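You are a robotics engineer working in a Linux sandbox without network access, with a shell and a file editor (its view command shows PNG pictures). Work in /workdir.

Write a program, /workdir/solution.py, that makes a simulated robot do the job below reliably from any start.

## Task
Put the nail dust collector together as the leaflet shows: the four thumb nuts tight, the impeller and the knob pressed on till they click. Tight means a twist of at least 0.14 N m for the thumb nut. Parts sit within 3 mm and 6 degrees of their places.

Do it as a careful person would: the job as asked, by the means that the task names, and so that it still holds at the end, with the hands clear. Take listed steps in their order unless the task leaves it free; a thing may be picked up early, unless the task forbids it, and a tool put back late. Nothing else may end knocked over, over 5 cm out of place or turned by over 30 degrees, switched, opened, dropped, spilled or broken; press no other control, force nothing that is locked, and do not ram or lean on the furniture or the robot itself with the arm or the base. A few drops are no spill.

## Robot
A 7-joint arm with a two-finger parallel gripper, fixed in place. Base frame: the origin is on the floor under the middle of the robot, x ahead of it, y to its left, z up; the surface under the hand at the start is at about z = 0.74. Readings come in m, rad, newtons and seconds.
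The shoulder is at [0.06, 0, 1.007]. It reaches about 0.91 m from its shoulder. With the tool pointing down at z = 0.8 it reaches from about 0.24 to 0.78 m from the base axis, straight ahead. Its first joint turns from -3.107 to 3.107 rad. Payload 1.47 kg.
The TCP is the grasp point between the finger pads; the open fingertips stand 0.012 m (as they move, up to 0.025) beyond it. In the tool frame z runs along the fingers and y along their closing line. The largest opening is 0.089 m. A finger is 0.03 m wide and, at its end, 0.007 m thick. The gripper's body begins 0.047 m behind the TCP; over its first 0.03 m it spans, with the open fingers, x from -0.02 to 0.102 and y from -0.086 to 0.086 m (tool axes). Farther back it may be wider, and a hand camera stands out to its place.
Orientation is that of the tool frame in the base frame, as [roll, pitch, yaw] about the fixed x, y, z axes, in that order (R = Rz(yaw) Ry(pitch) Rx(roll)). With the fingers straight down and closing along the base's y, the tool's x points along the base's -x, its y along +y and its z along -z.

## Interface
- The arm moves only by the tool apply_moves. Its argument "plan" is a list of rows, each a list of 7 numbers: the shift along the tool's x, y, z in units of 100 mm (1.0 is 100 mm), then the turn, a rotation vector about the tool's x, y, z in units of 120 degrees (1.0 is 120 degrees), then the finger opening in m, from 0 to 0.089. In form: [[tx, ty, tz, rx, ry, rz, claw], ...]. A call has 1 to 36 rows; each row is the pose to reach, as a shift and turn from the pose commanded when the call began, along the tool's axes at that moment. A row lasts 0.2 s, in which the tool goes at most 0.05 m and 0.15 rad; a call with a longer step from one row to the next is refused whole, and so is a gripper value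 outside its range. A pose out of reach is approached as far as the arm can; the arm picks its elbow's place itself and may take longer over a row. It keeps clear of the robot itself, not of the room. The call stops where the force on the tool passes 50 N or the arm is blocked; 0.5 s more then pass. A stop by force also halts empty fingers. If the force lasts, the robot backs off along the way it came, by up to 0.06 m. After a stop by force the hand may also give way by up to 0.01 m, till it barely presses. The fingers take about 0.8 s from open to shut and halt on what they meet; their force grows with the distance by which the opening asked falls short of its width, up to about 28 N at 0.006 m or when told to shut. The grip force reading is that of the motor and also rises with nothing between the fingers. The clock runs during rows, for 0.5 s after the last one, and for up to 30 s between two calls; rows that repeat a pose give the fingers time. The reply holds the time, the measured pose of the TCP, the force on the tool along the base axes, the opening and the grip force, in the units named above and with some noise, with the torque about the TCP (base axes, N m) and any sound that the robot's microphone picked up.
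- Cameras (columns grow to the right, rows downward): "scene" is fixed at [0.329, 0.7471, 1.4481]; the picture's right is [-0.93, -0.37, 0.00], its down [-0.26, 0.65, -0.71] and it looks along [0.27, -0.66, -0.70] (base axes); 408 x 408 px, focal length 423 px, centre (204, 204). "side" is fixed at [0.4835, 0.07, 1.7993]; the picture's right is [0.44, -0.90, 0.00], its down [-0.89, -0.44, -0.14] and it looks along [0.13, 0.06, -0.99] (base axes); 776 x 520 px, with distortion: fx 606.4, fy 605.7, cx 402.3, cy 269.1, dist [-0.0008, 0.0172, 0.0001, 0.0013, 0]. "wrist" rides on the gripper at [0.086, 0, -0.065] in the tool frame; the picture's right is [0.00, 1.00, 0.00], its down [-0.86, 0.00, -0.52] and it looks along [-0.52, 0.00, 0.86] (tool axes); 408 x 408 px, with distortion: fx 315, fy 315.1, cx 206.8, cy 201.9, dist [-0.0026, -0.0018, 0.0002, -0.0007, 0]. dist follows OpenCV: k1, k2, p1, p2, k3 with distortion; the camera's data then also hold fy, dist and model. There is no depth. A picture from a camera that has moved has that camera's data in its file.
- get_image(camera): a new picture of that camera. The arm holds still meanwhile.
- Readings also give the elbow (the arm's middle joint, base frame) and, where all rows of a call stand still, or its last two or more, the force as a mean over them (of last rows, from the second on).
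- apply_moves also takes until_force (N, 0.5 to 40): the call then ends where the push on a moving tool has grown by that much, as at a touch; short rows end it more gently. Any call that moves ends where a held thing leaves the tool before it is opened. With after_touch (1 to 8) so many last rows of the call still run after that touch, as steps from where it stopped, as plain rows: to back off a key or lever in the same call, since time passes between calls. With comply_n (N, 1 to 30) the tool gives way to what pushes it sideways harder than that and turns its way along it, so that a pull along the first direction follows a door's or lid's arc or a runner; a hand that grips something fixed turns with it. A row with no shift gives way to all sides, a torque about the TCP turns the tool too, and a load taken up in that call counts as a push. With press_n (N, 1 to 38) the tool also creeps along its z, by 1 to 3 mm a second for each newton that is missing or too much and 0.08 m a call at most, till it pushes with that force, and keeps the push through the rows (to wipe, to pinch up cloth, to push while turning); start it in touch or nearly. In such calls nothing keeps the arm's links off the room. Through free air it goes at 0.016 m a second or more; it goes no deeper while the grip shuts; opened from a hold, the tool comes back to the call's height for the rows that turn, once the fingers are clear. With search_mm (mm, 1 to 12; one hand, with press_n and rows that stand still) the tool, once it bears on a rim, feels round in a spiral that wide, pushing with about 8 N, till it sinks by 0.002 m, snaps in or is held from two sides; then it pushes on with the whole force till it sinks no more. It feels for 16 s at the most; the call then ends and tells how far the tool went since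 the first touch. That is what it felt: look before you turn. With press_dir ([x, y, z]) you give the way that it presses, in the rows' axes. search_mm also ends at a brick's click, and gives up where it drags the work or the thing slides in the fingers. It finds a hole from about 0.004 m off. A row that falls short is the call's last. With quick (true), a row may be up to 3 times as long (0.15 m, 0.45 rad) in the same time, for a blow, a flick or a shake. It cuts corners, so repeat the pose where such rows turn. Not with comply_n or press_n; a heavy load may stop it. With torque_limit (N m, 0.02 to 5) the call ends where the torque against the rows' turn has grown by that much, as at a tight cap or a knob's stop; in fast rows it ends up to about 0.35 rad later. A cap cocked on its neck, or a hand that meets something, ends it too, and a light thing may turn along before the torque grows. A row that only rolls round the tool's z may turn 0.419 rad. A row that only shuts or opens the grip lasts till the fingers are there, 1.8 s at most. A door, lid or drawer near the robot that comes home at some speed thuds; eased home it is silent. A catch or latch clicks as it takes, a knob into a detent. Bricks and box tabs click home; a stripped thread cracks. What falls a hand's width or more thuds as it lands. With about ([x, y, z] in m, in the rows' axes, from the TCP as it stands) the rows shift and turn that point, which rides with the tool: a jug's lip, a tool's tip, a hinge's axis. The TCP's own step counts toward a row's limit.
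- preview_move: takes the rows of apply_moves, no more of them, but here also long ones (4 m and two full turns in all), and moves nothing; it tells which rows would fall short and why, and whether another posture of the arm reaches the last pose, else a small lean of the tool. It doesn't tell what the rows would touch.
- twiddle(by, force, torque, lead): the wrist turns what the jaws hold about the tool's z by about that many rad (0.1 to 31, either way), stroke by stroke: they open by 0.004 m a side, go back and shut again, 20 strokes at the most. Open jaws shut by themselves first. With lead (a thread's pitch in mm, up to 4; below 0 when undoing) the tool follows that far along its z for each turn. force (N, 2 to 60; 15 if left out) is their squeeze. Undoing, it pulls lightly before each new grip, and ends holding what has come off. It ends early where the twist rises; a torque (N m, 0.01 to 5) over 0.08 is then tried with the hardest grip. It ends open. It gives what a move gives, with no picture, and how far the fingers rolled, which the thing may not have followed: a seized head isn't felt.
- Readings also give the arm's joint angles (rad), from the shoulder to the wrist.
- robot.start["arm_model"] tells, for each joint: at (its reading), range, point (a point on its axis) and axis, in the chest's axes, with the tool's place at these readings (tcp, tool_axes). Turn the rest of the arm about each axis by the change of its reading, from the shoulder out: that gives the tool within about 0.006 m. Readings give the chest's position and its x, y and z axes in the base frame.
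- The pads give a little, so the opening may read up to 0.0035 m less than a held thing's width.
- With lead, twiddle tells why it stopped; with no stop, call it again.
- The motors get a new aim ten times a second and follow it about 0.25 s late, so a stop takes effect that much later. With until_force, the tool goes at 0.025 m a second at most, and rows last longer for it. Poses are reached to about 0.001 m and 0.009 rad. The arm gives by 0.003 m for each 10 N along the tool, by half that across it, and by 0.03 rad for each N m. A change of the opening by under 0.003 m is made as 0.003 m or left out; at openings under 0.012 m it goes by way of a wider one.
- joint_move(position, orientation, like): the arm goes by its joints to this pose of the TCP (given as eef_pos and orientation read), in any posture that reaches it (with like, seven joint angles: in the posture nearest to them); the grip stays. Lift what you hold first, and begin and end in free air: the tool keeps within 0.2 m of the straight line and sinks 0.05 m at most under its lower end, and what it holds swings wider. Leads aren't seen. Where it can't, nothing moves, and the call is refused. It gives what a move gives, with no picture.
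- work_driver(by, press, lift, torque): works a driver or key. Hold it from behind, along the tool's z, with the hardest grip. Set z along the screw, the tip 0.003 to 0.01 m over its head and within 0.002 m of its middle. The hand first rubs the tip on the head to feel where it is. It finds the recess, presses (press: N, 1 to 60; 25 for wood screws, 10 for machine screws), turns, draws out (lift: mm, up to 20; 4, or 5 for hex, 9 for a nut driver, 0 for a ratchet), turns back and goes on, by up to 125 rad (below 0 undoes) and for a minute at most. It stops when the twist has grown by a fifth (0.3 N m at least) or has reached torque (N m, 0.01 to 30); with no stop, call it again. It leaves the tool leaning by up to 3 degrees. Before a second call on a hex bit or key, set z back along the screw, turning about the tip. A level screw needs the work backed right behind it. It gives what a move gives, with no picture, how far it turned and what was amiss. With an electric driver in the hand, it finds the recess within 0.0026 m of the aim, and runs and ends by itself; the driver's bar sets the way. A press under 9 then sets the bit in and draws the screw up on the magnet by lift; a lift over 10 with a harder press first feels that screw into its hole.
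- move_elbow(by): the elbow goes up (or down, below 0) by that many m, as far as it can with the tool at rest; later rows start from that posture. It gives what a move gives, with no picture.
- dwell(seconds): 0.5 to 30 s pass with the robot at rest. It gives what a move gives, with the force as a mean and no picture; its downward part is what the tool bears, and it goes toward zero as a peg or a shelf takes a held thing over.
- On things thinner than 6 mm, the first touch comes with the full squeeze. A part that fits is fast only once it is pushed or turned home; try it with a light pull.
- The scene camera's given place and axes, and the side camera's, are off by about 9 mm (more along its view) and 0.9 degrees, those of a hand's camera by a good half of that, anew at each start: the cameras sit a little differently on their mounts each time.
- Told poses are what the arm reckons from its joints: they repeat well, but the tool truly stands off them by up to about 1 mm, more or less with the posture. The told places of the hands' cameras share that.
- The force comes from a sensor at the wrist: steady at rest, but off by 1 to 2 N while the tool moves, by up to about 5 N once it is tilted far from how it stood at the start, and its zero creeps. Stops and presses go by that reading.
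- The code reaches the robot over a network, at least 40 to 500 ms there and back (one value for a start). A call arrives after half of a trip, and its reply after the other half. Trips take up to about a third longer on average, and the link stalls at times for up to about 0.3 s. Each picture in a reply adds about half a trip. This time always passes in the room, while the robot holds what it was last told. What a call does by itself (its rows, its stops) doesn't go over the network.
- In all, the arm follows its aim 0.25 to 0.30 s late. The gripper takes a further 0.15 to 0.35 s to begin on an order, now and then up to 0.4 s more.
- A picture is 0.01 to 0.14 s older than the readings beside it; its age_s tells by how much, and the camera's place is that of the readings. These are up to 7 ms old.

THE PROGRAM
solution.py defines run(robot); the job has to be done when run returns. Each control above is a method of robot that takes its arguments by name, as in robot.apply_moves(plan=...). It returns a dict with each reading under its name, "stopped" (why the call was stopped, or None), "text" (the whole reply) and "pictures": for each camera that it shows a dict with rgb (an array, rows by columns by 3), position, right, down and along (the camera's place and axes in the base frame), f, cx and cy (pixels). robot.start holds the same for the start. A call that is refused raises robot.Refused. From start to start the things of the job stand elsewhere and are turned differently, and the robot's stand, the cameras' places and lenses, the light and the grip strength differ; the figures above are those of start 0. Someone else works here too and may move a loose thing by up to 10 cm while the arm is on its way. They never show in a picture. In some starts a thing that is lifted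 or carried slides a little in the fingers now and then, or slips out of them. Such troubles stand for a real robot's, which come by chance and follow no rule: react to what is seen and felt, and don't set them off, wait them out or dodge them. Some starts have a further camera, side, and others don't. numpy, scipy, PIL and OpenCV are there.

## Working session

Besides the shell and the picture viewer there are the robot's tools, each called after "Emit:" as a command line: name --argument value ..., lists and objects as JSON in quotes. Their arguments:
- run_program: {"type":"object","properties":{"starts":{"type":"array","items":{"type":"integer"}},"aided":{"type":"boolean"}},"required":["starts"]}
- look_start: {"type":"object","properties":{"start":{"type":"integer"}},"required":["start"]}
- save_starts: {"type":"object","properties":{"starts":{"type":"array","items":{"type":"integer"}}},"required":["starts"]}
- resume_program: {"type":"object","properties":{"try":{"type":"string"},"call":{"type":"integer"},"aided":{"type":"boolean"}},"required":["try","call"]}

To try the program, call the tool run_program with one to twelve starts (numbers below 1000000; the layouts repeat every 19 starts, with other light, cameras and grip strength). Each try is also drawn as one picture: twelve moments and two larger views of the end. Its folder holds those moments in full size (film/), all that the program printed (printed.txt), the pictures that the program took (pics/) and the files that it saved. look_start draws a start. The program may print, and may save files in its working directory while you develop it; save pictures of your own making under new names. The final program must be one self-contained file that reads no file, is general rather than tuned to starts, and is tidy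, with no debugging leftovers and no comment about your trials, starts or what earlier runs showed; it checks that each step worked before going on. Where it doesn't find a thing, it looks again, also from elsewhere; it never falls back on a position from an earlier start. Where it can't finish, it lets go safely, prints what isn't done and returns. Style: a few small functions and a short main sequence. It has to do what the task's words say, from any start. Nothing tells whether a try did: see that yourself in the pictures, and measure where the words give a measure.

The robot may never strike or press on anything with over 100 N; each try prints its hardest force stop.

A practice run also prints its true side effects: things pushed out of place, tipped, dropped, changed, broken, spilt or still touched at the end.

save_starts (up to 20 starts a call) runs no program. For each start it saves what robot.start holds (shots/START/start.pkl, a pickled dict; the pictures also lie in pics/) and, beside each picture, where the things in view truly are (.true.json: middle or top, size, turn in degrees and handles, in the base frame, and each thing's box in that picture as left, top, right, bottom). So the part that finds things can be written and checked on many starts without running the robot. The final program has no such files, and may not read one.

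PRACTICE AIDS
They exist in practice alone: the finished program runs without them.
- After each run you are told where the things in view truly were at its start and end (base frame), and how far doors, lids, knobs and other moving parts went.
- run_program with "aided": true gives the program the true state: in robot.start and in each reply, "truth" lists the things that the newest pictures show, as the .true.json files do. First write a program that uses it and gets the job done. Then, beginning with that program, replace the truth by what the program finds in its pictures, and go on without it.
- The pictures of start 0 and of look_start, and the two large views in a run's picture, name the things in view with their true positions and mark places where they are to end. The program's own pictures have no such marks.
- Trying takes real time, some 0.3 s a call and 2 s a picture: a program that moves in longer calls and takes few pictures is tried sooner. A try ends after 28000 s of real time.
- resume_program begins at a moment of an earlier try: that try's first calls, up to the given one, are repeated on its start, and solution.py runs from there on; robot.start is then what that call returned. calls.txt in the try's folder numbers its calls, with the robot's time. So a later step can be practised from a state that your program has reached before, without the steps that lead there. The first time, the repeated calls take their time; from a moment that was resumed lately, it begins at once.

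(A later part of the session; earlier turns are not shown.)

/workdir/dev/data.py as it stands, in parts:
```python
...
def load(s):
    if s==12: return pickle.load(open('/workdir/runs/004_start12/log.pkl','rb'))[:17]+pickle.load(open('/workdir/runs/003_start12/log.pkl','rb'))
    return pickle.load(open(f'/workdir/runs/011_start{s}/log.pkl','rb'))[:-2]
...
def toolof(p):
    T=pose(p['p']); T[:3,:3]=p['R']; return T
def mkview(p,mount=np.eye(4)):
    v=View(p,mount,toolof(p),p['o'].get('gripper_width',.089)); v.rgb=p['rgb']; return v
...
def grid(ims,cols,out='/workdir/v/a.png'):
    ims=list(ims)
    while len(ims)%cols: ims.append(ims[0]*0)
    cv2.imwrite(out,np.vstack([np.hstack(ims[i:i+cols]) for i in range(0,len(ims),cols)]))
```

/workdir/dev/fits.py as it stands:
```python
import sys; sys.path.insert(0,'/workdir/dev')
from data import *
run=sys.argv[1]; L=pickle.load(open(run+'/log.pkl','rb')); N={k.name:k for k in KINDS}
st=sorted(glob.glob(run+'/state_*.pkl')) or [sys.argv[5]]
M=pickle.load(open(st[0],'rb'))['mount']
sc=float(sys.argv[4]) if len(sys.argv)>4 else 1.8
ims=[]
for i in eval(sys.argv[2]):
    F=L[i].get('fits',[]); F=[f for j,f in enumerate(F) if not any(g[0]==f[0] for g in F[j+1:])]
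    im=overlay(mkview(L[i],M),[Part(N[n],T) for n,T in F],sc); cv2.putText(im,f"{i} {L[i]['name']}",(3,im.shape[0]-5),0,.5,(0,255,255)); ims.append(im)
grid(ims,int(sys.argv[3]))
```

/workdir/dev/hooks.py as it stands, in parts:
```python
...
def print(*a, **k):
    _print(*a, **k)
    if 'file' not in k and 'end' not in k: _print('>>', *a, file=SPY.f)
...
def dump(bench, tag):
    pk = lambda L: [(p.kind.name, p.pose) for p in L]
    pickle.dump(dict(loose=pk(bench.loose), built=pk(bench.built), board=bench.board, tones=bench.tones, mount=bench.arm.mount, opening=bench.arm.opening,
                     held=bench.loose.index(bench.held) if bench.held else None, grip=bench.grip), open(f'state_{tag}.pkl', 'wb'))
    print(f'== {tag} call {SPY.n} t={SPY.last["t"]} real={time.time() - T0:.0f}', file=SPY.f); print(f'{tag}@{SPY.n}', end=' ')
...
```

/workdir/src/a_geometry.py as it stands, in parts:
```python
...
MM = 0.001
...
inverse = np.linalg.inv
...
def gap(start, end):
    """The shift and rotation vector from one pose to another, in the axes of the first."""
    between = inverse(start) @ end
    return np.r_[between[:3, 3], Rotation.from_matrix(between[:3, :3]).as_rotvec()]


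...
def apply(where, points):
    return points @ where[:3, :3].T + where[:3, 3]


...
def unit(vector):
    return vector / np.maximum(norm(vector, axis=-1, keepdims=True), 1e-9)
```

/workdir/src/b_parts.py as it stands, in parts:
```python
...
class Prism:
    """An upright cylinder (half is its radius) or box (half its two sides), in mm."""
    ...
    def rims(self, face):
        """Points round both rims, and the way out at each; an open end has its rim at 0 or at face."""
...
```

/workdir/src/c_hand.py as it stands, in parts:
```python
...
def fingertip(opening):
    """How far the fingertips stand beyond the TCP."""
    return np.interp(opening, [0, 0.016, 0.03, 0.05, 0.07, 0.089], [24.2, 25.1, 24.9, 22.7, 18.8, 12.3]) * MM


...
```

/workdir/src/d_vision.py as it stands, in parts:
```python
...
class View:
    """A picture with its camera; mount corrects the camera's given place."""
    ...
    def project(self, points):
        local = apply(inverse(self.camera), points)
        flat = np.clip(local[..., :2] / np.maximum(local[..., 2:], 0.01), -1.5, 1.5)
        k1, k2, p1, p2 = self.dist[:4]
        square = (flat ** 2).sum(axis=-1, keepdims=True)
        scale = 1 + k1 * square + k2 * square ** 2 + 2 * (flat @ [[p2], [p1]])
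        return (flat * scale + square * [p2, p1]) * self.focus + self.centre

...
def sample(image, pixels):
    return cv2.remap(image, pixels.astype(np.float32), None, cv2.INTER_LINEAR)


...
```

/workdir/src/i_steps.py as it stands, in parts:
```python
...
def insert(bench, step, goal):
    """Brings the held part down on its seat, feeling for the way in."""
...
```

Emit:
run_program --starts '[2,3,9,5,10,12,0,14]' --aided true

```text
start 2: the program ran to its end; ended at 416 s after 171 calls; force stops 0; side effects: none; picture: runs/017_start2/film.png
truly, at the start (base frame, m): damper sleeve middle [0.631, 0.374, 0.754], turned 79.0 degrees; damper sleeve middle [0.638, 0.342, 0.754], turned -90.0 degrees; damper sleeve middle [0.642, 0.208, 0.754], turned -87.0 degrees; damper sleeve middle [0.638, 0.252, 0.754], turned -90.0 degrees; fan frame middle [0.614, 0.622, 0.76], turned -48.0 degrees; collector cover middle [0.778, 0.537, 0.799], turned -90.0 degrees; pleated filter middle [0.761, 0.072, 0.758], turned 118.0 degrees; intake grille middle [0.575, 0.057, 0.758], turned -5.0 degrees; thumb nut middle [0.583, 0.387, 0.754], turned -90.0 degrees; thumb nut middle [0.583, 0.342, 0.754], turned -90.0 degrees; thumb nut middle [0.583, 0.297, 0.754], turned -90.0 degrees; thumb nut middle [0.587, 0.159, 0.754], turned 123.0 degrees; impeller middle [0.593, 0.457, 0.761], turned -90.0 degrees; speed knob middle [0.632, 0.162, 0.756], turned -134.0 degrees
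truly, at the end (base frame, m): damper sleeve middle [0.727, 0.362, 0.774], turned 123.0 degrees; damper sleeve middle [0.809, 0.362, 0.774], turned -150.0 degrees; damper sleeve middle [0.81, 0.279, 0.774], turned -29.0 degrees; damper sleeve middle [0.727, 0.279, 0.774], turned -105.0 degrees; fan frame middle [0.768, 0.321, 0.792], turned -90.0 degrees; collector cover middle [0.791, 0.565, 0.799], turned -90.0 degrees; pleated filter middle [0.761, 0.072, 0.758], turned 118.0 degrees; intake grille middle [0.575, 0.057, 0.758], turned -5.0 degrees; thumb nut middle [0.583, 0.387, 0.754], turned -90.0 degrees; thumb nut middle [0.583, 0.342, 0.754], turned -90.0 degrees; thumb nut middle [0.583, 0.297, 0.754], turned -90.0 degrees; thumb nut middle [0.587, 0.159, 0.754], turned 123.0 degrees; impeller middle [0.768, 0.321, 0.802], turned -60.0 degrees; speed knob middle [0.632, 0.162, 0.756], turned -134.0 degrees; collector work board middle [0.703, 0.302, 0.744], turned -90.0 degrees; collector base middle [0.768, 0.302, 0.782], turned -90.0 degrees
r@15 0@35 1@52 2@68 3@83 4@98 9a@115 Trying again: a place was out of reach.
9@131 Trying again: the cover is out of reach.
Trying again: the cover is out of reach.
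Trying again: the cover is out of reach.
Trying again: the cover is out of reach.
Trying again: the cover is out of reach.
Trying again: the cover is out of reach.
Traceback (most recent call last):
  File "solution.py", line 1142, in job
    step = STEPS[i]; persist(bench, put_on, step)
                     ~~~~~~~^^^^^^^^^^^^^^^^^^^^^
  File "solution.py", line 1078, in persist
    raise Trouble("it went wrong too often")
<run_path>.Trouble: it went wrong too often

end call 171 real 803

start 3: the program ran to its end; ended at 489 s after 163 calls; force stops 0; side effects: none; picture: runs/017_start3/film.png
truly, at the start (base frame, m): damper sleeve middle [0.588, 0.287, 0.754], turned -90.0 degrees; damper sleeve middle [0.588, 0.242, 0.754], turned -90.0 degrees; damper sleeve middle [0.588, 0.186, 0.754], turned -134.0 degrees; damper sleeve middle [0.574, 0.143, 0.754], turned -155.0 degrees; fan frame middle [0.54, 0.551, 0.76], turned 94.0 degrees; collector cover middle [0.743, 0.523, 0.798], turned 180.0 degrees; pleated filter middle [0.759, -0.059, 0.758], turned -176.0 degrees; intake grille middle [0.561, -0.06, 0.758], turned 78.0 degrees; thumb nut middle [0.533, 0.287, 0.754], turned -90.0 degrees; thumb nut middle [0.533, 0.242, 0.754], turned -90.0 degrees; thumb nut middle [0.554, 0.053, 0.754], turned -67.0 degrees; thumb nut middle [0.611, 0.067, 0.754], turned -4.0 degrees; impeller middle [0.71, 0.367, 0.761], turned -140.0 degrees; speed knob middle [0.751, 0.066, 0.756], turned -144.0 degrees; collector work board middle [0.653, 0.202, 0.744], turned -90.0 degrees
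truly, at the end (base frame, m): damper sleeve middle [0.759, 0.261, 0.786], turned -168.0 degrees; damper sleeve middle [0.759, 0.262, 0.774], turned -32.0 degrees; damper sleeve middle [0.758, 0.262, 0.798], turned -57.0 degrees; damper sleeve middle [0.84, 0.253, 0.748], turned 127.0 degrees; fan frame middle [0.54, 0.551, 0.76], turned 94.0 degrees; collector cover middle [0.743, 0.523, 0.798], turned 180.0 degrees; pleated filter middle [0.759, -0.059, 0.758], turned -176.0 degrees; intake grille middle [0.561, -0.06, 0.758], turned 78.0 degrees; thumb nut middle [0.533, 0.287, 0.754], turned -90.0 degrees; thumb nut middle [0.533, 0.242, 0.754], turned -90.0 degrees; thumb nut middle [0.554, 0.053, 0.754], turned -67.0 degrees; thumb nut middle [0.611, 0.067, 0.754], turned -4.0 degrees; impeller middle [0.71, 0.367, 0.761], turned -140.0 degrees; speed knob middle [0.751, 0.066, 0.756], turned -144.0 degrees; collector base middle [0.718, 0.202, 0.782], turned -90.0 degrees; collector work board middle [0.653, 0.202, 0.744], turned -90.0 degrees
r@18 Trying again: the sleeve does not sit right.
Trying again: the sleeve does not sit right.
Trying again: the sleeve does not sit right.
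Trying again: the sleeve does not sit right.
Trying again: no sleeve was found.
Trying again: no sleeve was found.
Traceback (most recent call last):
  File "solution.py", line 1142, in job
    step = STEPS[i]; persist(bench, put_on, step)
                     ~~~~~~~^^^^^^^^^^^^^^^^^^^^^
  File "solution.py", line 1078, in persist
    raise Trouble("it went wrong too often")
<run_path>.Trouble: it went wrong too often

end call 163 real 773

start 9: the program ran to its end; ended at 340 s after 159 calls; force stops 0; side effects: none; picture: runs/017_start9/film.png
truly, at the start (base frame, m): damper sleeve middle [0.588, 0.337, 0.754], turned -90.0 degrees; damper sleeve middle [0.588, 0.292, 0.754], turned -90.0 degrees; damper sleeve middle [0.588, 0.247, 0.754], turned -90.0 degrees; damper sleeve middle [0.555, 0.297, 0.754], turned -3.0 degrees; fan frame middle [0.564, 0.571, 0.76], turned -154.0 degrees; collector cover middle [0.746, 0.49, 0.799], turned 83.0 degrees; pleated filter middle [0.738, 0.017, 0.758], turned -90.0 degrees; intake grille middle [0.557, -0.007, 0.758], turned 0.0 degrees; thumb nut middle [0.533, 0.337, 0.754], turned -90.0 degrees; thumb nut middle [0.552, 0.101, 0.754], turned 8.0 degrees; thumb nut middle [0.533, 0.247, 0.754], turned -90.0 degrees; thumb nut middle [0.663, 0.114, 0.754], turned 13.0 degrees; impeller middle [0.577, 0.414, 0.761], turned -111.0 degrees; speed knob middle [0.748, 0.121, 0.756], turned -165.0 degrees; collector work board middle [0.653, 0.252, 0.744], turned -90.0 degrees; collector base middle [0.718, 0.252, 0.782], turned -90.0 degrees
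truly, at the end (base frame, m): damper sleeve middle [0.761, 0.311, 0.786], turned -22.0 degrees; damper sleeve middle [0.761, 0.311, 0.774], turned -1.0 degrees; damper sleeve middle [0.761, 0.311, 0.798], turned -19.0 degrees; damper sleeve middle [0.555, 0.297, 0.754], turned -3.0 degrees; fan frame middle [0.564, 0.571, 0.76], turned -154.0 degrees; collector cover middle [0.746, 0.49, 0.799], turned 83.0 degrees; pleated filter middle [0.738, 0.017, 0.758], turned -90.0 degrees; intake grille middle [0.557, -0.007, 0.758], turned 0.0 degrees; thumb nut middle [0.533, 0.337, 0.754], turned -90.0 degrees; thumb nut middle [0.552, 0.101, 0.754], turned 8.0 degrees; thumb nut middle [0.533, 0.247, 0.754], turned -90.0 degrees; thumb nut middle [0.663, 0.114, 0.754], turned 13.0 degrees; impeller middle [0.577, 0.414, 0.761], turned -111.0 degrees; speed knob middle [0.748, 0.121, 0.756], turned -165.0 degrees; collector base middle [0.719, 0.252, 0.782], turned -90.0 degrees; collector work board middle [0.653, 0.252, 0.744], turned -90.0 degrees
r@17 Trying again: the sleeve does not sit right.
Trying again: the sleeve does not sit right.
Trying again: the sleeve does not sit right.
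Trying again: the sleeve does not sit right.
Trying again: the sleeve does not sit right.
Trying again: the sleeve does not sit right.
Traceback (most recent call last):
  File "solution.py", line 1142, in job
    step = STEPS[i]; persist(bench, put_on, step)
                     ~~~~~~~^^^^^^^^^^^^^^^^^^^^^
  File "solution.py", line 1078, in persist
    raise Trouble("it went wrong too often")
<run_path>.Trouble: it went wrong too often

end call 159 real 730

start 5: the program ran to its end; ended at 368 s after 151 calls; force stops 0; side effects: none; picture: runs/017_start5/film.png
truly, at the start (base frame, m): damper sleeve middle [0.588, 0.287, 0.754], turned -90.0 degrees; damper sleeve middle [0.588, 0.242, 0.754], turned -90.0 degrees; damper sleeve middle [0.588, 0.197, 0.754], turned -90.0 degrees; damper sleeve middle [0.588, 0.152, 0.754], turned -90.0 degrees; fan frame middle [0.549, 0.546, 0.76], turned 89.0 degrees; collector cover middle [0.72, 0.42, 0.799], turned 79.0 degrees; pleated filter middle [0.76, -0.045, 0.758], turned -42.0 degrees; intake grille middle [0.577, -0.058, 0.758], turned -14.0 degrees; thumb nut middle [0.533, 0.287, 0.754], turned -90.0 degrees; thumb nut middle [0.533, 0.242, 0.754], turned -90.0 degrees; thumb nut middle [0.606, 0.07, 0.754], turned 141.0 degrees; thumb nut middle [0.531, 0.176, 0.754], turned -90.0 degrees; impeller middle [0.543, 0.357, 0.761], turned -90.0 degrees; speed knob middle [0.558, 0.087, 0.756], turned -90.0 degrees
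truly, at the end (base frame, m): damper sleeve middle [0.588, 0.282, 0.754], turned -90.0 degrees; damper sleeve middle [0.759, 0.262, 0.774], turned -82.0 degrees; damper sleeve middle [0.759, 0.262, 0.786], turned 11.0 degrees; damper sleeve middle [0.588, 0.152, 0.754], turned -90.0 degrees; fan frame middle [0.549, 0.546, 0.76], turned 89.0 degrees; collector cover middle [0.72, 0.42, 0.799], turned 79.0 degrees; pleated filter middle [0.76, -0.045, 0.758], turned -42.0 degrees; intake grille middle [0.577, -0.058, 0.758], turned -14.0 degrees; thumb nut middle [0.533, 0.287, 0.754], turned -90.0 degrees; thumb nut middle [0.533, 0.242, 0.754], turned -90.0 degrees; thumb nut middle [0.606, 0.07, 0.754], turned 141.0 degrees; thumb nut middle [0.531, 0.176, 0.754], turned -90.0 degrees; impeller middle [0.543, 0.357, 0.761], turned -90.0 degrees; speed knob middle [0.558, 0.087, 0.756], turned -90.0 degrees; collector base middle [0.718, 0.202, 0.782], turned -90.0 degrees; collector work board middle [0.653, 0.202, 0.744], turned -90.0 degrees
r@15 Trying again: the sleeve does not sit right.
Trying again: the arm was stopped: stopped in row 5: the held thing left the tool; the commanded pose is now the measured one.
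Trying again: the sleeve does not sit right.
Trying again: the sleeve does not sit right.
Trying again: the sleeve does not sit right.
Trying again: the sleeve does not sit right.
Traceback (most recent call last):
  File "solution.py", line 1142, in job
    step = STEPS[i]; persist(bench, put_on, step)
                     ~~~~~~~^^^^^^^^^^^^^^^^^^^^^
  File "solution.py", line 1078, in persist
    raise Trouble("it went wrong too often")
<run_path>.Trouble: it went wrong too often

end call 151 real 689

start 10: the program ran to its end; ended at 341 s after 147 calls; force stops 0; side effects: none; picture: runs/017_start10/film.png
truly, at the start (base frame, m): damper sleeve middle [0.527, 0.168, 0.754], turned 174.0 degrees; damper sleeve middle [0.525, 0.05, 0.754], turned 10.0 degrees; damper sleeve middle [0.538, 0.097, 0.754], turned -90.0 degrees; damper sleeve middle [0.561, 0.008, 0.754], turned 141.0 degrees; fan frame middle [0.485, 0.458, 0.76], turned 96.0 degrees; collector cover middle [0.658, 0.426, 0.799], turned -171.0 degrees; pleated filter middle [0.688, -0.133, 0.758], turned -90.0 degrees; intake grille middle [0.523, -0.133, 0.758], turned -90.0 degrees; thumb nut middle [0.483, 0.187, 0.754], turned -90.0 degrees; thumb nut middle [0.492, 0.102, 0.754], turned 96.0 degrees; thumb nut middle [0.489, -0.003, 0.754], turned 109.0 degrees; thumb nut middle [0.609, 0.235, 0.754], turned -16.0 degrees; impeller middle [0.493, 0.257, 0.761], turned -90.0 degrees; speed knob middle [0.532, -0.033, 0.756], turned 79.0 degrees
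truly, at the end (base frame, m): damper sleeve middle [0.761, 0.17, 0.754], turned -149.0 degrees; damper sleeve middle [0.709, 0.161, 0.786], turned 15.0 degrees; damper sleeve middle [0.709, 0.161, 0.774], turned -93.0 degrees; damper sleeve middle [0.729, 0.165, 0.774], turned 56.0 degrees; fan frame middle [0.485, 0.458, 0.76], turned 96.0 degrees; collector cover middle [0.658, 0.426, 0.799], turned -172.0 degrees; pleated filter middle [0.688, -0.133, 0.758], turned -90.0 degrees; intake grille middle [0.523, -0.133, 0.758], turned -90.0 degrees; thumb nut middle [0.483, 0.187, 0.754], turned -90.0 degrees; thumb nut middle [0.492, 0.102, 0.754], turned 96.0 degrees; thumb nut middle [0.489, -0.003, 0.754], turned 108.0 degrees; thumb nut middle [0.609, 0.235, 0.754], turned -16.0 degrees; impeller middle [0.493, 0.257, 0.761], turned -90.0 degrees; speed knob middle [0.532, -0.033, 0.756], turned 79.0 degrees; collector base middle [0.668, 0.102, 0.782], turned -90.0 degrees; collector work board middle [0.603, 0.102, 0.744], turned -90.0 degrees
r@18 Trying again: the arm was stopped: stopped in row 10: the held thing left the tool; the commanded pose is now the measured one.
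Trying again: the sleeve does not sit right.
Trying again: the sleeve was not gripped.
Trying again: the sleeve does not sit right.
Trying again: the sleeve does not sit right.
Trying again: the sleeve does not sit right.
Traceback (most recent call last):
  File "solution.py", line 1142, in job
    step = STEPS[i]; persist(bench, put_on, step)
                     ~~~~~~~^^^^^^^^^^^^^^^^^^^^^
  File "solution.py", line 1078, in persist
    raise Trouble("it went wrong too often")
<run_path>.Trouble: it went wrong too often

end call 147 real 668

start 12: the program ran to its end; ended at 469 s after 183 calls; force stops 0; side effects: none; picture: runs/017_start12/film.png
truly, at the start (base frame, m): damper sleeve middle [0.496, 0.097, 0.754], turned 144.0 degrees; damper sleeve middle [0.517, 0.188, 0.754], turned -1.0 degrees; damper sleeve middle [0.481, 0.136, 0.754], turned -91.0 degrees; damper sleeve middle [0.488, 0.052, 0.754], turned -90.0 degrees; fan frame middle [0.458, 0.377, 0.76], turned -90.0 degrees; collector cover middle [0.649, 0.348, 0.799], turned -94.0 degrees; pleated filter middle [0.638, -0.133, 0.758], turned -90.0 degrees; intake grille middle [0.478, -0.153, 0.758], turned -97.0 degrees; thumb nut middle [0.433, 0.187, 0.754], turned -90.0 degrees; thumb nut middle [0.433, 0.142, 0.754], turned -90.0 degrees; thumb nut middle [0.528, -0.048, 0.754], turned -40.0 degrees; thumb nut middle [0.445, 0.045, 0.754], turned 174.0 degrees; impeller middle [0.443, 0.257, 0.761], turned -90.0 degrees; speed knob middle [0.581, -0.028, 0.756], turned -20.0 degrees; collector work board middle [0.553, 0.102, 0.744], turned -90.0 degrees; collector base middle [0.618, 0.102, 0.782], turned -90.0 degrees
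truly, at the end (base frame, m): damper sleeve middle [0.658, 0.167, 0.786], turned 145.0 degrees; damper sleeve middle [0.658, 0.167, 0.774], turned 21.0 degrees; damper sleeve middle [0.481, 0.136, 0.754], turned -91.0 degrees; damper sleeve middle [0.488, 0.052, 0.754], turned -90.0 degrees; fan frame middle [0.458, 0.377, 0.76], turned -90.0 degrees; collector cover middle [0.649, 0.348, 0.799], turned -94.0 degrees; pleated filter middle [0.638, -0.133, 0.758], turned -90.0 degrees; intake grille middle [0.478, -0.153, 0.758], turned -97.0 degrees; thumb nut middle [0.433, 0.187, 0.754], turned -90.0 degrees; thumb nut middle [0.433, 0.142, 0.754], turned -90.0 degrees; thumb nut middle [0.528, -0.048, 0.754], turned -40.0 degrees; thumb nut middle [0.445, 0.045, 0.754], turned 174.0 degrees; impeller middle [0.443, 0.257, 0.761], turned -90.0 degrees; speed knob middle [0.581, -0.028, 0.756], turned -20.0 degrees; collector base middle [0.618, 0.106, 0.782], turned -89.0 degrees; collector work board middle [0.553, 0.102, 0.744], turned -90.0 degrees
r@15 Trying again: the sleeve does not sit right.
Trying again: the sleeve does not sit right.
Trying again: the sleeve does not sit right.
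Trying again: the sleeve does not sit right.
Trying again: the sleeve does not sit right.
Trying again: the sleeve does not sit right.
Traceback (most recent call last):
  File "solution.py", line 1142, in job
    step = STEPS[i]; persist(bench, put_on, step)
                     ~~~~~~~^^^^^^^^^^^^^^^^^^^^^
  File "solution.py", line 1078, in persist
    raise Trouble("it went wrong too often")
<run_path>.Trouble: it went wrong too often

end call 183 real 988

start 0: the program ran to its end; ended at 472 s after 183 calls; force stops 0; side effects: none; picture: runs/017_start0/film.png
truly, at the start (base frame, m): damper sleeve middle [0.581, 0.196, 0.754], turned -84.0 degrees; damper sleeve middle [0.588, 0.142, 0.754], turned -90.0 degrees; damper sleeve middle [0.588, 0.097, 0.754], turned -90.0 degrees; damper sleeve middle [0.588, 0.052, 0.754], turned -90.0 degrees; fan frame middle [0.545, 0.429, 0.76], turned -11.0 degrees; collector cover middle [0.722, 0.35, 0.799], turned -100.0 degrees; pleated filter middle [0.728, -0.123, 0.758], turned -90.0 degrees; intake grille middle [0.556, -0.105, 0.758], turned -114.0 degrees; thumb nut middle [0.533, 0.187, 0.754], turned -90.0 degrees; thumb nut middle [0.533, 0.142, 0.754], turned -90.0 degrees; thumb nut middle [0.533, 0.097, 0.754], turned -90.0 degrees; thumb nut middle [0.533, 0.052, 0.754], turned -90.0 degrees; impeller middle [0.543, 0.257, 0.761], turned -90.0 degrees; speed knob middle [0.534, 0.007, 0.756], turned 2.0 degrees
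truly, at the end (base frame, m): damper sleeve middle [0.759, 0.162, 0.786], turned -5.0 degrees; damper sleeve middle [0.759, 0.162, 0.774], turned -177.0 degrees; damper sleeve middle [0.759, 0.162, 0.798], turned -8.0 degrees; damper sleeve middle [0.76, 0.162, 0.81], turned 14.0 degrees; fan frame middle [0.545, 0.429, 0.76], turned -11.0 degrees; collector cover middle [0.722, 0.35, 0.799], turned -100.0 degrees; pleated filter middle [0.728, -0.123, 0.758], turned -90.0 degrees; intake grille middle [0.556, -0.105, 0.758], turned -114.0 degrees; thumb nut middle [0.533, 0.187, 0.754], turned -90.0 degrees; thumb nut middle [0.533, 0.142, 0.754], turned -90.0 degrees; thumb nut middle [0.533, 0.097, 0.754], turned -90.0 degrees; thumb nut middle [0.533, 0.052, 0.754], turned -90.0 degrees; impeller middle [0.543, 0.257, 0.761], turned -90.0 degrees; speed knob middle [0.534, 0.007, 0.756], turned 2.0 degrees; collector base middle [0.718, 0.102, 0.782], turned -90.0 degrees; collector work board middle [0.653, 0.102, 0.744], turned -90.0 degrees
r@15 Trying again: the sleeve does not sit right.
Trying again: the sleeve does not sit right.
Trying again: the sleeve does not sit right.
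Trying again: the sleeve was not gripped.
Trying again: the sleeve does not sit right.
Trying again: the sleeve does not sit right.
Traceback (most recent call last):
  File "solution.py", line 1142, in job
    step = STEPS[i]; persist(bench, put_on, step)
                     ~~~~~~~^^^^^^^^^^^^^^^^^^^^^
  File "solution.py", line 1078, in persist
    raise Trouble("it went wrong too often")
<run_path>.Trouble: it went wrong too often

end call 183 real 782

start 14: the program ran to its end; ended at 434 s after 165 calls; force stops 0; side effects: none; picture: runs/017_start14/film.png
truly, at the start (base frame, m): damper sleeve middle [0.609, 0.284, 0.754], turned -101.0 degrees; damper sleeve middle [0.588, 0.242, 0.754], turned -90.0 degrees; damper sleeve middle [0.588, 0.197, 0.754], turned -90.0 degrees; damper sleeve middle [0.588, 0.152, 0.754], turned -90.0 degrees; fan frame middle [0.557, 0.488, 0.76], turned 32.0 degrees; collector cover middle [0.74, 0.508, 0.799], turned 98.0 degrees; pleated filter middle [0.723, -0.021, 0.758], turned -152.0 degrees; intake grille middle [0.535, -0.024, 0.758], turned 117.0 degrees; thumb nut middle [0.612, 0.332, 0.754], turned -105.0 degrees; thumb nut middle [0.533, 0.242, 0.754], turned -90.0 degrees; thumb nut middle [0.533, 0.197, 0.754], turned -90.0 degrees; thumb nut middle [0.561, 0.091, 0.754], turned -16.0 degrees; impeller middle [0.543, 0.357, 0.761], turned -90.0 degrees; speed knob middle [0.675, 0.329, 0.756], turned 74.0 degrees; collector work board middle [0.653, 0.202, 0.744], turned -90.0 degrees; collector base middle [0.718, 0.202, 0.782], turned -90.0 degrees
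truly, at the end (base frame, m): damper sleeve middle [0.779, 0.255, 0.776], turned 5.0 degrees; damper sleeve middle [0.759, 0.261, 0.774], turned -35.0 degrees; damper sleeve middle [0.835, 0.265, 0.746], turned -141.0 degrees; damper sleeve middle [0.874, 0.317, 0.748], turned 155.0 degrees; fan frame middle [0.557, 0.488, 0.76], turned 32.0 degrees; collector cover middle [0.74, 0.508, 0.799], turned 98.0 degrees; pleated filter middle [0.723, -0.021, 0.758], turned -152.0 degrees; intake grille middle [0.535, -0.024, 0.758], turned 117.0 degrees; thumb nut middle [0.612, 0.332, 0.754], turned -105.0 degrees; thumb nut middle [0.533, 0.242, 0.754], turned -90.0 degrees; thumb nut middle [0.533, 0.197, 0.754], turned -90.0 degrees; thumb nut middle [0.561, 0.091, 0.754], turned -16.0 degrees; impeller middle [0.543, 0.357, 0.761], turned -90.0 degrees; speed knob middle [0.675, 0.329, 0.756], turned 74.0 degrees; collector base middle [0.718, 0.202, 0.782], turned -90.0 degrees; collector work board middle [0.653, 0.202, 0.744], turned -90.0 degrees
r@15 Trying again: the sleeve does not sit right.
Trying again: the sleeve does not sit right.
Trying again: the sleeve was not gripped.
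Trying again: the sleeve does not sit right.
Trying again: the sleeve does not sit right.
Trying again: the sleeve does not sit right.
Traceback (most recent call last):
  File "solution.py", line 1142, in job
    step = STEPS[i]; persist(bench, put_on, step)
                     ~~~~~~~^^^^^^^^^^^^^^^^^^^^^
  File "solution.py", line 1078, in persist
    raise Trouble("it went wrong too often")
<run_path>.Trouble: it went wrong too often

end call 165 real 751
```

```bash
cd /workdir && cat > dev/lg.sh <<'EOF'
#!/bin/bash
# lg.sh RUN FROM TO : compact call log
awk -v a=$2 -v b=$3 '/^[0-9]/{n=$1} n>=a && n<=b' runs/$1/calls.log | sed -E "s/ q=\[[^]]*\]//; s/apply \{'plan': /A/; s/, 'until_force': / uf/; s/mean force.*\]//; s/stopped in row/STOP/; s/; the commanded.*//; s/ T=\[[^]]*\]//; s/, /,/g; s/\}//" | cut -c1-${4:-170}
EOF
chmod +x dev/lg.sh; dev/lg.sh 017_start0 22 33; rm -f v/a.png; python dev/fits.py runs/017_start0 "[8,9,10]" 3 1.3
```

```text
22 A1 t=82.5 p=[0.5857,0.1443,0.7786] o=[-3.136,-0.176,1.836] F=[-0.3,0.1,0.5] w=0.0151 
23 A28 t=88.8 p=[0.7596,0.163,0.8943] o=[3.138,-0.176,0.264] F=[-0.2,0.0,0.1] w=0.0151 
24 PIC 8
   fit#8 sleev 0.58 d=[-1.1,-0.3,-0.6] r=[0.0,0.3,-0.0] at=[0.7569,0.1625,0.8717] truth[0.758,0.162,0.87] y-179.0 t0
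   fit#8 sleev 0.95 d=[-3.4,-0.9,1.2] r=[0.0,0.6,-0.0] at=[0.7548,0.1625,0.8695] truth[0.758,0.162,0.87] y-179.0 t0
   fit#8 sleev 0.95 d=[-0.0,-0.1,0.0] r=[0.0,-0.0,-0.0] at=[0.7547,0.1626,0.8694] truth[0.758,0.162,0.87] y-179.0 t0
   fit#8 base 0.87 d=[-0.1,-0.1,-0.3] r=[0.0,0.0,-0.0] at=[0.7164,0.1029,0.7833] truth[0.718,0.102,0.782] y-90.0 t0
25 A6 t=91.3 p=[0.7623,0.1628,0.8581] o=[3.137,-0.167,0.264] F=[-0.1,0.0,0.2] w=0.0151 
26 PIC 9
   fit#9 sleev 0.97 d=[-0.1,0.0,-0.0] r=[0.0,0.0,-0.0] at=[0.7571,0.1623,0.8333] truth[0.76,0.162,0.834] y-179.0 t1
   fit#9 sleev 0.95 d=[-0.7,0.0,0.4] r=[-0.0,-0.3,0.0] at=[0.7566,0.1621,0.8327] truth[0.76,0.162,0.834] y-179.0 t1
   fit#9 base 0.95 d=[-0.0,0.0,0.1] r=[0.0,0.0,0.0] at=[0.7164,0.103,0.7833] truth[0.718,0.102,0.782] y-90.0 t0
27 A13 uf3 t=95.1 p=[0.763,0.1627,0.8459] o=[3.137,-0.167,0.264] F=[-0.7,-0.1,1.8] w=0.0151 
28 A23 uf4 t=96.3 p=[0.7624,0.1625,0.8452] o=[3.137,-0.166,0.264] F=[-1.3,-0.1,0.5] w=0.0151 STOP 3: the force on the tool changed by as much as was asked
29 A23 uf6 t=97.7 p=[0.7627,0.1626,0.8456] o=[3.137,-0.167,0.264] F=[-0.6,0.1,0.4] w=0.0151 STOP 3: the force on the tool changed by as much as was asked
30 A23 uf8 t=99.1 p=[0.7628,0.1624,0.8455] o=[-3.138,-0.166,0.262] F=[-0.6,0.1,0.4] w=0.0151 STOP 4: the force on the tool changed by as much as was asked
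31 A1 t=100.4 p=[0.7627,0.1627,0.8457] o=[-3.138,-0.168,0.262] F=[0.0,0.2,0.3] w=0.0241 
32 A6 t=102.3 p=[0.7625,0.1627,0.881] o=[-3.138,-0.168,0.262] F=[0.1,0.1,0.0] w=0.0241 
33 PIC 10
   fit#10 base 0.93 d=[0.1,-0.1,-0.1] r=[0.0,0.0,-0.0] at=[0.7165,0.1028,0.7833] truth[0.718,0.102,0.782] y-90.0 t0
   fit#10 sleev 0.14 d=[-0.0,-0.1,0.3] r=[0.0,0.0,0.0] at=[0.7575,0.162,0.821] truth[0.759,0.162,0.774] y-175.0 t0
>> Trying again: the sleeve does not sit right.
```

View /workdir/v/a.png

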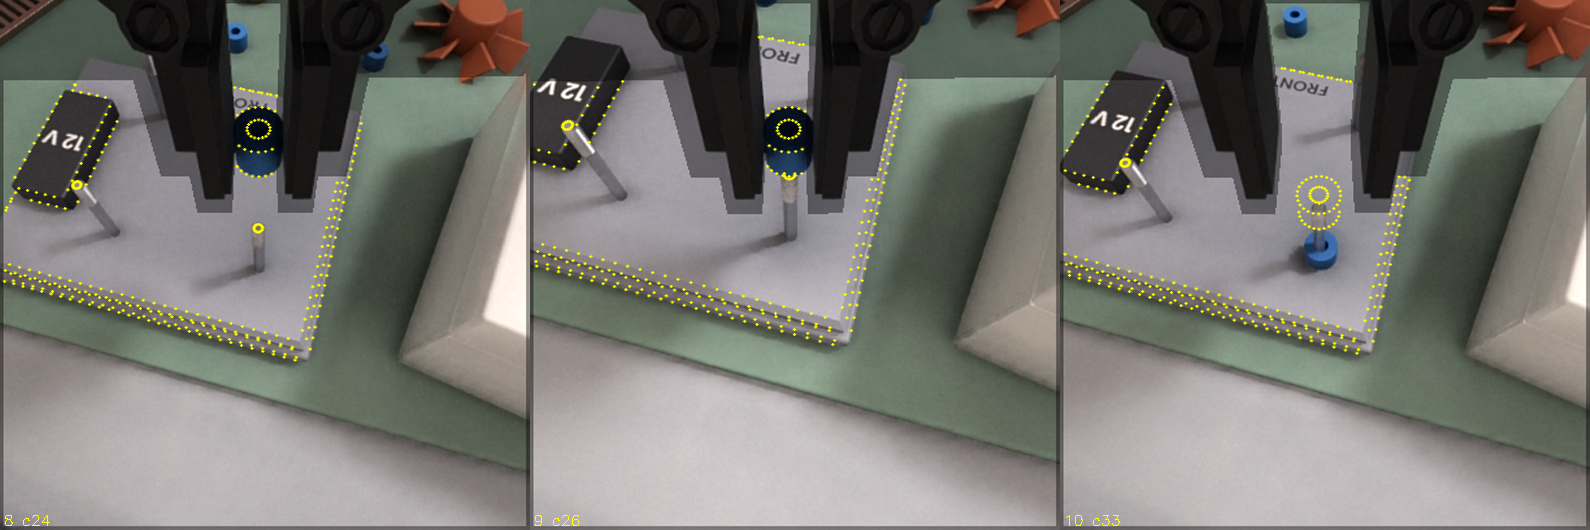

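```bash
cd /workdir && cat > /tmp/q1.py <<'EOF'
import sys,re; sys.path.insert(0,'/workdir/dev')
from data import *
for s in (2,3,9,5,10,12,0,14):
    d=pickle.load(open(f'/workdir/runs/017_start{s}/state_r.pkl','rb'))
    b=d['built'][0][1]
    print(s,'mount',np.round(gap(np.eye(4),d['mount'])*1000,1),'board',round(d['board'][0,2],4),'base',np.round(b[:3,3],4))
    L=open(f'/workdir/runs/017_start{s}/calls.log').read().split('\n'); out=[]
    for i,l in enumerate(L):
        if 'PIC' in l and 'sleev' in L[i+1] and 'sleev' in L[i+2] and not 'uf' in L[i-1] and "'plan': 6" not in L[i-1] and "'plan': 5" not in L[i-1]:
            m=re.search(r'(\d\.\d\d) d=(\[.*?\])',L[i+2]); out.append(m.group(1)+m.group(2).replace(' ',''))
    print('   ',' '.join(out[:6]))
EOF
python /tmp/q1.py; dev/lg.sh 017_start2 113 128
```

```text
2 mount [-3.2  5.8  1.1  7.4 -8.8  4.5] board 0.7485 base [0.769  0.3029 0.7481]
    0.98[-1.1,0.1,1.5] 0.92[-2.0,-0.5,2.4] 0.98[-0.3,-0.3,1.4] 0.95[-1.1,0.1,1.4]
3 mount [ -3.5  -0.1  -6.2 -10.4   1.1  -0.7] board 0.7484 base [0.7177 0.2034 0.7481]
    0.89[-1.7,-1.1,2.5] 0.94[-3.1,-1.2,1.5] 0.89[-1.1,-0.7,2.5] 0.97[-3.4,-1.1,1.2]
9 mount [ 1.2 -3.7  4.  -3.5  4.4  4.7] board 0.7477 base [0.7173 0.2514 0.7476]
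    0.80[-2.3,1.5,1.0] 0.93[-2.9,1.7,1.3] 0.86[-3.4,1.4,1.3] 0.88[-0.3,1.4,0.4] 0.89[-1.3,1.5,0.8] 0.93[-0.8,1.5,0.1]
5 mount [  3.1  -3.5  -2.  -10.    5.8  -0.4] board 0.7464 base [0.7189 0.2026 0.746 ]
    0.94[-0.3,-0.1,1.6] 0.92[0.0,-0.3,2.2] 0.95[-0.9,-0.2,0.8] 0.95[-1.0,-0.2,0.8] 0.95[-1.6,-0.6,0.7]
10 mount [ 2.5 -2.   4.1 -0.8 10.  -5.3] board 0.7483 base [0.6682 0.1028 0.7481]
    0.95[-1.7,-0.3,1.4] 0.94[-1.5,-0.5,1.8] 0.92[-2.1,-0.6,1.9] 0.86[-1.2,-0.8,2.0]
12 mount [ 3.6 -0.3  0.8 -1.1 -5.4  6.4] board 0.7496 base [0.6182 0.1038 0.7493]
    0.53[0.0,-1.0,0.7] 0.83[-1.2,-1.1,1.0] 0.88[0.4,0.1,0.6] 0.95[-1.0,-1.4,-0.5] 0.89[-0.8,-1.0,0.4] 0.93[-1.0,-1.3,0.5]
0 mount [-1.5 -2.1  2.   0.5  8.7  0.5] board 0.7498 base [0.7165 0.103  0.7495]
    0.95[-3.4,-0.9,1.2] 0.97[-2.2,-0.9,1.8] 0.95[-2.0,-0.9,2.4] 0.97[-1.8,-1.0,2.2] 0.97[-0.8,-1.0,1.7]
14 mount [ 0.1 -4.9 -1.6 -0.9 -2.8 -6. ] board 0.7518 base [0.719  0.2032 0.7515]
    0.89[-1.0,1.1,2.6] 0.84[-2.3,1.0,2.7] 0.82[0.2,0.7,3.5] 0.92[-1.5,0.8,1.9] 0.89[-2.3,1.3,2.1]
113 A1 t=275.5 p=[0.77,0.3222,0.8372] o=[3.139,-0.25,0.525] F=[0.4,-0.8,0.7] w=0.0416 
114 A6 t=277.5 p=[0.7682,0.3212,0.8712] o=[3.139,-0.25,0.525] F=[0.2,-0.4,-0.1] w=0.0416 
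115 PIC 30
   fit#30 fan f 0.89 d=[-0.4,-0.4,0.1] r=[-0.0,-0.0,-0.1] at=[0.7691,0.3208,0.7927] truth[0.768,0.321,0.792] y-90.0 t0
   fit#30 impel 0.86 d=[1.6,0.2,-2.2] r=[0.0,0.0,0.0] at=[0.7687,0.3207,0.8027] truth[0.768,0.321,0.803] y-60.0 t0
== 9a call 115 t=277.5 real=651
116 A1 t=279.9 p=[0.7683,0.3212,0.8716] o=[3.139,-0.251,0.525] F=[0.2,-0.4,0.0] w=0.0 
117 A10 t=280.8 p=[0.7683,0.3212,0.8715] o=[3.139,-0.25,0.525] F=[0.3,-0.4,0.0] w=0.0 out of reach,approached as far as the arm can: row 1 (row 1: the arm is stretched; s
>> Trying again: a place was out of reach.
118 A3 t=282.1 p=[0.7683,0.3212,0.8716] o=[3.139,-0.251,0.525] F=[0.3,-0.4,0.1] w=0.0 
119 A4 t=283.9 p=[0.766,0.3199,0.8937] o=[3.14,-0.255,0.525] F=[0.6,-0.5,-0.3] w=0.0 
120 A19 t=289.4 p=[0.7085,0.0324,1.0907] o=[-3.14,-0.431,0.054] F=[0.3,-0.8,0.0] w=0.0889 
121 PIC 31
122 A17 t=293.8 p=[0.7069,0.2914,1.0907] o=[3.138,-0.435,0.42] F=[0.1,-0.6,0.0] w=0.0889 
123 PIC 32
124 A14 t=297.6 p=[0.619,0.4924,1.0688] o=[3.14,-0.78,0.726] F=[-0.1,-0.6,-0.1] w=0.0889 
125 PIC 33
126 A1 t=303.1 p=[0.619,0.4922,1.0689] o=[3.14,-0.78,0.726] F=[-0.2,-0.7,0.0] w=0.0 
127 A18 t=307.4 p=[0.7734,0.3235,0.8518] o=[3.141,-0.443,0.428] F=[0.1,-0.6,0.2] w=0.0 
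128 A12 uf3 t=310.4 p=[0.7729,0.3233,0.8446] o=[3.14,-0.435,0.429] F=[0.3,-0.5,1.1] w=0.0 STOP 12: the force on the tool changed by as much as was asked
```

```bash
cd /workdir && for s in 14 0 12 5 2; do grep -m1 -B1 "until_force" runs/017_start$s/calls.log | cut -c1-140; done; cat > /tmp/q2.py <<'EOF'
import sys; sys.path.insert(0,'/workdir/dev')
from data import *
ims=[]
for s,i in ((2,1),(2,10)):
    L=pickle.load(open(f'/workdir/runs/017_start{s}/log.pkl','rb')); M=pickle.load(open(f'/workdir/runs/017_start{s}/state_r.pkl','rb'))['mount']
    p=L[i]; v=mkview(p,M); w=p['o']['gripper_width']; T=toolof(p); print(w)
    tip=fingertip(w)/MM
    for side in (-1,1):
        P=Prism((15,3.5),tip-14,tip,(0,side*(w/MM+7)/2)).rims(0)[0]*MM
        uv=v.project(apply(T,P)); c=uv.mean(0).round(); S=6
        im=cv2.getRectSubPix((255*(p['rgb'][...,::-1]/255.)**.5).astype(np.uint8),(64,110),(c[0]-.5,c[1]-.5+4)); im=cv2.resize(im,None,fx=S,fy=S,interpolation=cv2.INTER_CUBIC)
        for u in (uv-c-(0,4)+(32.5,55.5))*S-.5: cv2.circle(im,(int(u[0]*16),int(u[1]*16)),24,(0,255,255),-1,cv2.LINE_AA,4)
        ims.append(im[::-1,::-1])
grid(ims,4)
EOF
rm -f v/a.png; python /tmp/q2.py
```

```text
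20 apply {'plan': 7} t=84.8 p=[0.6094, 0.2856, 0.7998] o=[3.138, -0.173, 1.573] F=[0.0, 0.0, 0.0] T=[0.0, -0.01, 0.02] w=0.0248 q=[0.18, 0.6
21 apply {'plan': 7, 'until_force': 5} t=87.1 p=[0.6104, 0.2855, 0.7809] o=[-3.14, -0.18, 1.572] F=[0.1, -0.1, 0.2] T=[0.02, 0.02, 0.03] w=0
20 apply {'plan': 7} t=78.9 p=[0.5856, 0.1424, 0.7973] o=[3.14, -0.178, 1.829] F=[-0.1, 0.0, 0.5] T=[-0.01, 0.0, -0.02] w=0.0252 q=[-0.038, 
21 apply {'plan': 7, 'until_force': 5} t=81.0 p=[0.5858, 0.1443, 0.7788] o=[-3.136, -0.176, 1.836] F=[-0.3, 0.2, 0.4] T=[-0.04, -0.04, -0.02
19 apply {'plan': 7} t=82.2 p=[0.517, 0.1899, 0.794] o=[3.14, -0.002, 0.0] F=[-0.2, -0.3, 0.2] T=[0.04, -0.03, 0.0] w=0.025 q=[0.084, 0.363,
20 apply {'plan': 6, 'until_force': 5} t=84.3 p=[0.5169, 0.1901, 0.7767] o=[3.14, -0.002, -0.002] F=[-0.2, 0.2, 0.4] T=[-0.04, -0.04, -0.01]
19 apply {'plan': 7} t=76.4 p=[0.5899, 0.2424, 0.7934] o=[3.141, -0.175, -0.785] F=[0.0, 0.2, 0.2] T=[-0.03, 0.02, 0.0] w=0.0248 q=[0.555, 0
20 apply {'plan': 7, 'until_force': 5} t=78.6 p=[0.5892, 0.2421, 0.7752] o=[3.141, -0.175, -0.785] F=[0.0, 0.1, 0.2] T=[-0.02, 0.0, 0.01] w=
20 apply {'plan': 7} t=78.6 p=[0.6394, 0.3387, 0.7975] o=[3.141, -0.557, 1.569] F=[-0.4, -0.3, 0.3] T=[0.02, -0.05, -0.03] w=0.0247 q=[-0.08
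21 apply {'plan': 7, 'until_force': 5} t=80.7 p=[0.6387, 0.3393, 0.7792] o=[3.141, -0.555, 1.569] F=[-0.5, -0.1, 0.1] T=[0.01, -0.06, -0.03]
0.0889
0.0247
```

View /workdir/v/a.png

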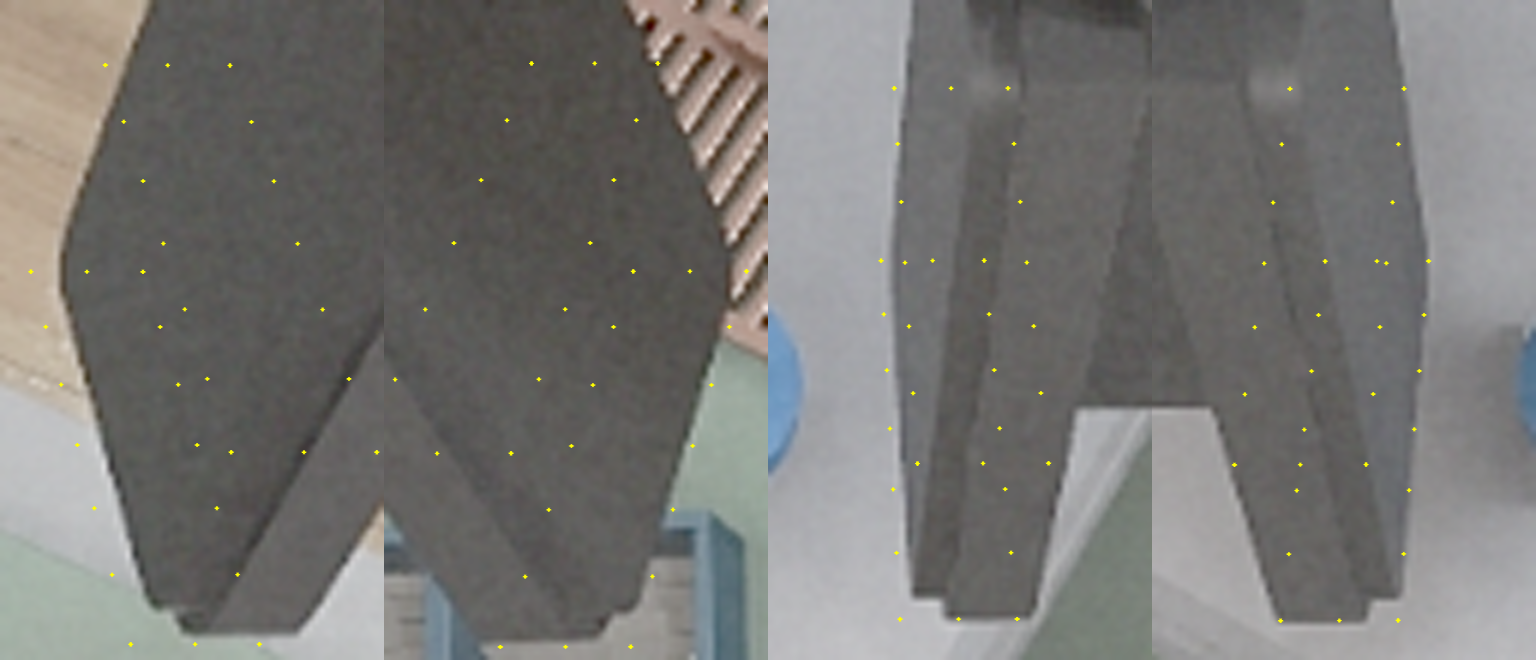

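```bash
cd /workdir && cat > /tmp/q3.py <<'EOF'
import sys,copy; sys.path.insert(0,'/workdir/dev')
from data import *
# measure silhouette lines of the fingertips, then solve shared geometry + per-start translation
def meas(p,M):
    T=toolof(p); v=View(p,M); v.camera=inverse(T)@v.camera; w=p['o']['gripper_width']; tip=fingertip(w)
    g=cv2.GaussianBlur(p['rgb'].astype(np.float32).mean(2),(0,0),.6); out=[]
    for side in (-1,1):
        for tag,pts,n in (('A',[(x,0,0) for x in np.linspace(-11,11,8)],(0,-1,0)),('B',[(15,y,0) for y in (3.8,4.5,5.2)],(1,0,1)),('C',[(15,7.5,-z) for z in (3,5,7,9,11)],(0,1,0))):
            for q in pts:
                P=np.array([q[0]*MM,side*(w/2+q[1]*MM),tip+q[2]*MM]); u=v.project(P)
                d=np.array([1.,0])*np.sign((v.project(P+np.array(n)*[1,side,1]*MM)-u)[0]) if tag!='B' else np.array([0,-1.])
                r=np.arange(-11,11.01,.25); s=sample(g,(u+r[:,None]*d)[None])[0]; ds=np.gradient(s)
                ds=cv2.GaussianBlur(ds[None],(0,0),2)[0]
                dark=np.minimum.accumulate(s)
                k=np.argmax(ds*(np.roll(s,8)<dark+12))
                if 2<k<len(r)-3 and ds[k]>2:
                    f=(ds[k+1]-ds[k-1])/(2*(2*ds[k]-ds[k-1]-ds[k+1])); out.append((tag,side,w,u+(r[k]+.25*f)*d))
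    return v,out
D={}
for s in (2,3,9,5,10,12,0,14):
    L=pickle.load(open(f'/workdir/runs/017_start{s}/log.pkl','rb')); M=pickle.load(open(f'/workdir/runs/017_start{s}/state_r.pkl','rb'))['mount']
    O=[]
    for p in L:
        w=p['o']['gripper_width']
        if w>.088 or (len(p.get('fits',[]))==2): v,o=meas(p,M); O+=o
    D[s]=(v,O)
pickle.dump({s:(v.camera,v.focus,v.centre,O) for s,(v,O) in D.items()},open('/tmp/fing.pkl','wb'))
def res(x,detail=False):
    dA,dC,dz,zA=x[:4]; out=[];tags=[]
    for i,(s,(v,O)) in enumerate(D.items()):
        t=x[4+3*i:7+3*i]; tag=np.array([o[0] for o in O]); side=np.array([o[1] for o in O]); w=np.array([o[2] for o in O]); u=np.array([o[3] for o in O])
        tip=fingertip(w)/MM+dz*(w>.088); h=w/2/MM; A,B,C=tag=='A',tag=='B',tag=='C'
        P0=np.c_[np.where(A,-10,15),side*(h+np.where(A,dA,np.where(B,3,dC))),tip-A*zA-C*10]; P1=P0+np.c_[A*20,B*side*3,C*10]
        a,b=v.project((P0+t)*MM),v.project((P1+t)*MM); d=unit(b-a); out+=list(d[:,0]*(u-a)[:,1]-d[:,1]*(u-a)[:,0]); tags+=list(zip(tag,w>.088))
    return (np.array(out),tags) if detail else np.r_[out,zA*3]
r=least_squares(res,np.r_[0,7.5,0,0,np.zeros(24)],loss='cauchy',f_scale=.3); print(np.round(r.x[:4],2)); print(np.round(r.x[4:].reshape(-1,3),2)); print(r.x[4:].reshape(-1,3).mean(0))
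e,t=res(r.x,True)
for k in sorted(set(t)): m=[a==k for a in t]; print(k[0],k[1],sum(m),np.round(np.percentile(abs(e[m]),[50,80]),2))
EOF
python /tmp/q3.py
```

```text
[ 0.05  6.96 -0.11 -1.11]
[[ 1.76  0.16 -1.97]
 [ 1.02 -1.11 -2.81]
 [ 0.51  1.55 -2.23]
 [ 1.86 -0.26 -0.44]
 [ 1.78 -0.45 -2.4 ]
 [ 1.03 -1.44 -3.09]
 [ 0.15 -0.93 -4.78]
 [ 1.54  1.17 -4.12]]
[ 1.20660981 -0.16212481 -2.72957125]
A False 414 [0.33 4.97]
A True 3934 [0.17 0.37]
B False 238 [0.09 0.17]
B True 1352 [0.14 0.37]
C False 392 [0.16 0.34]
C True 2228 [0.13 0.28]
```

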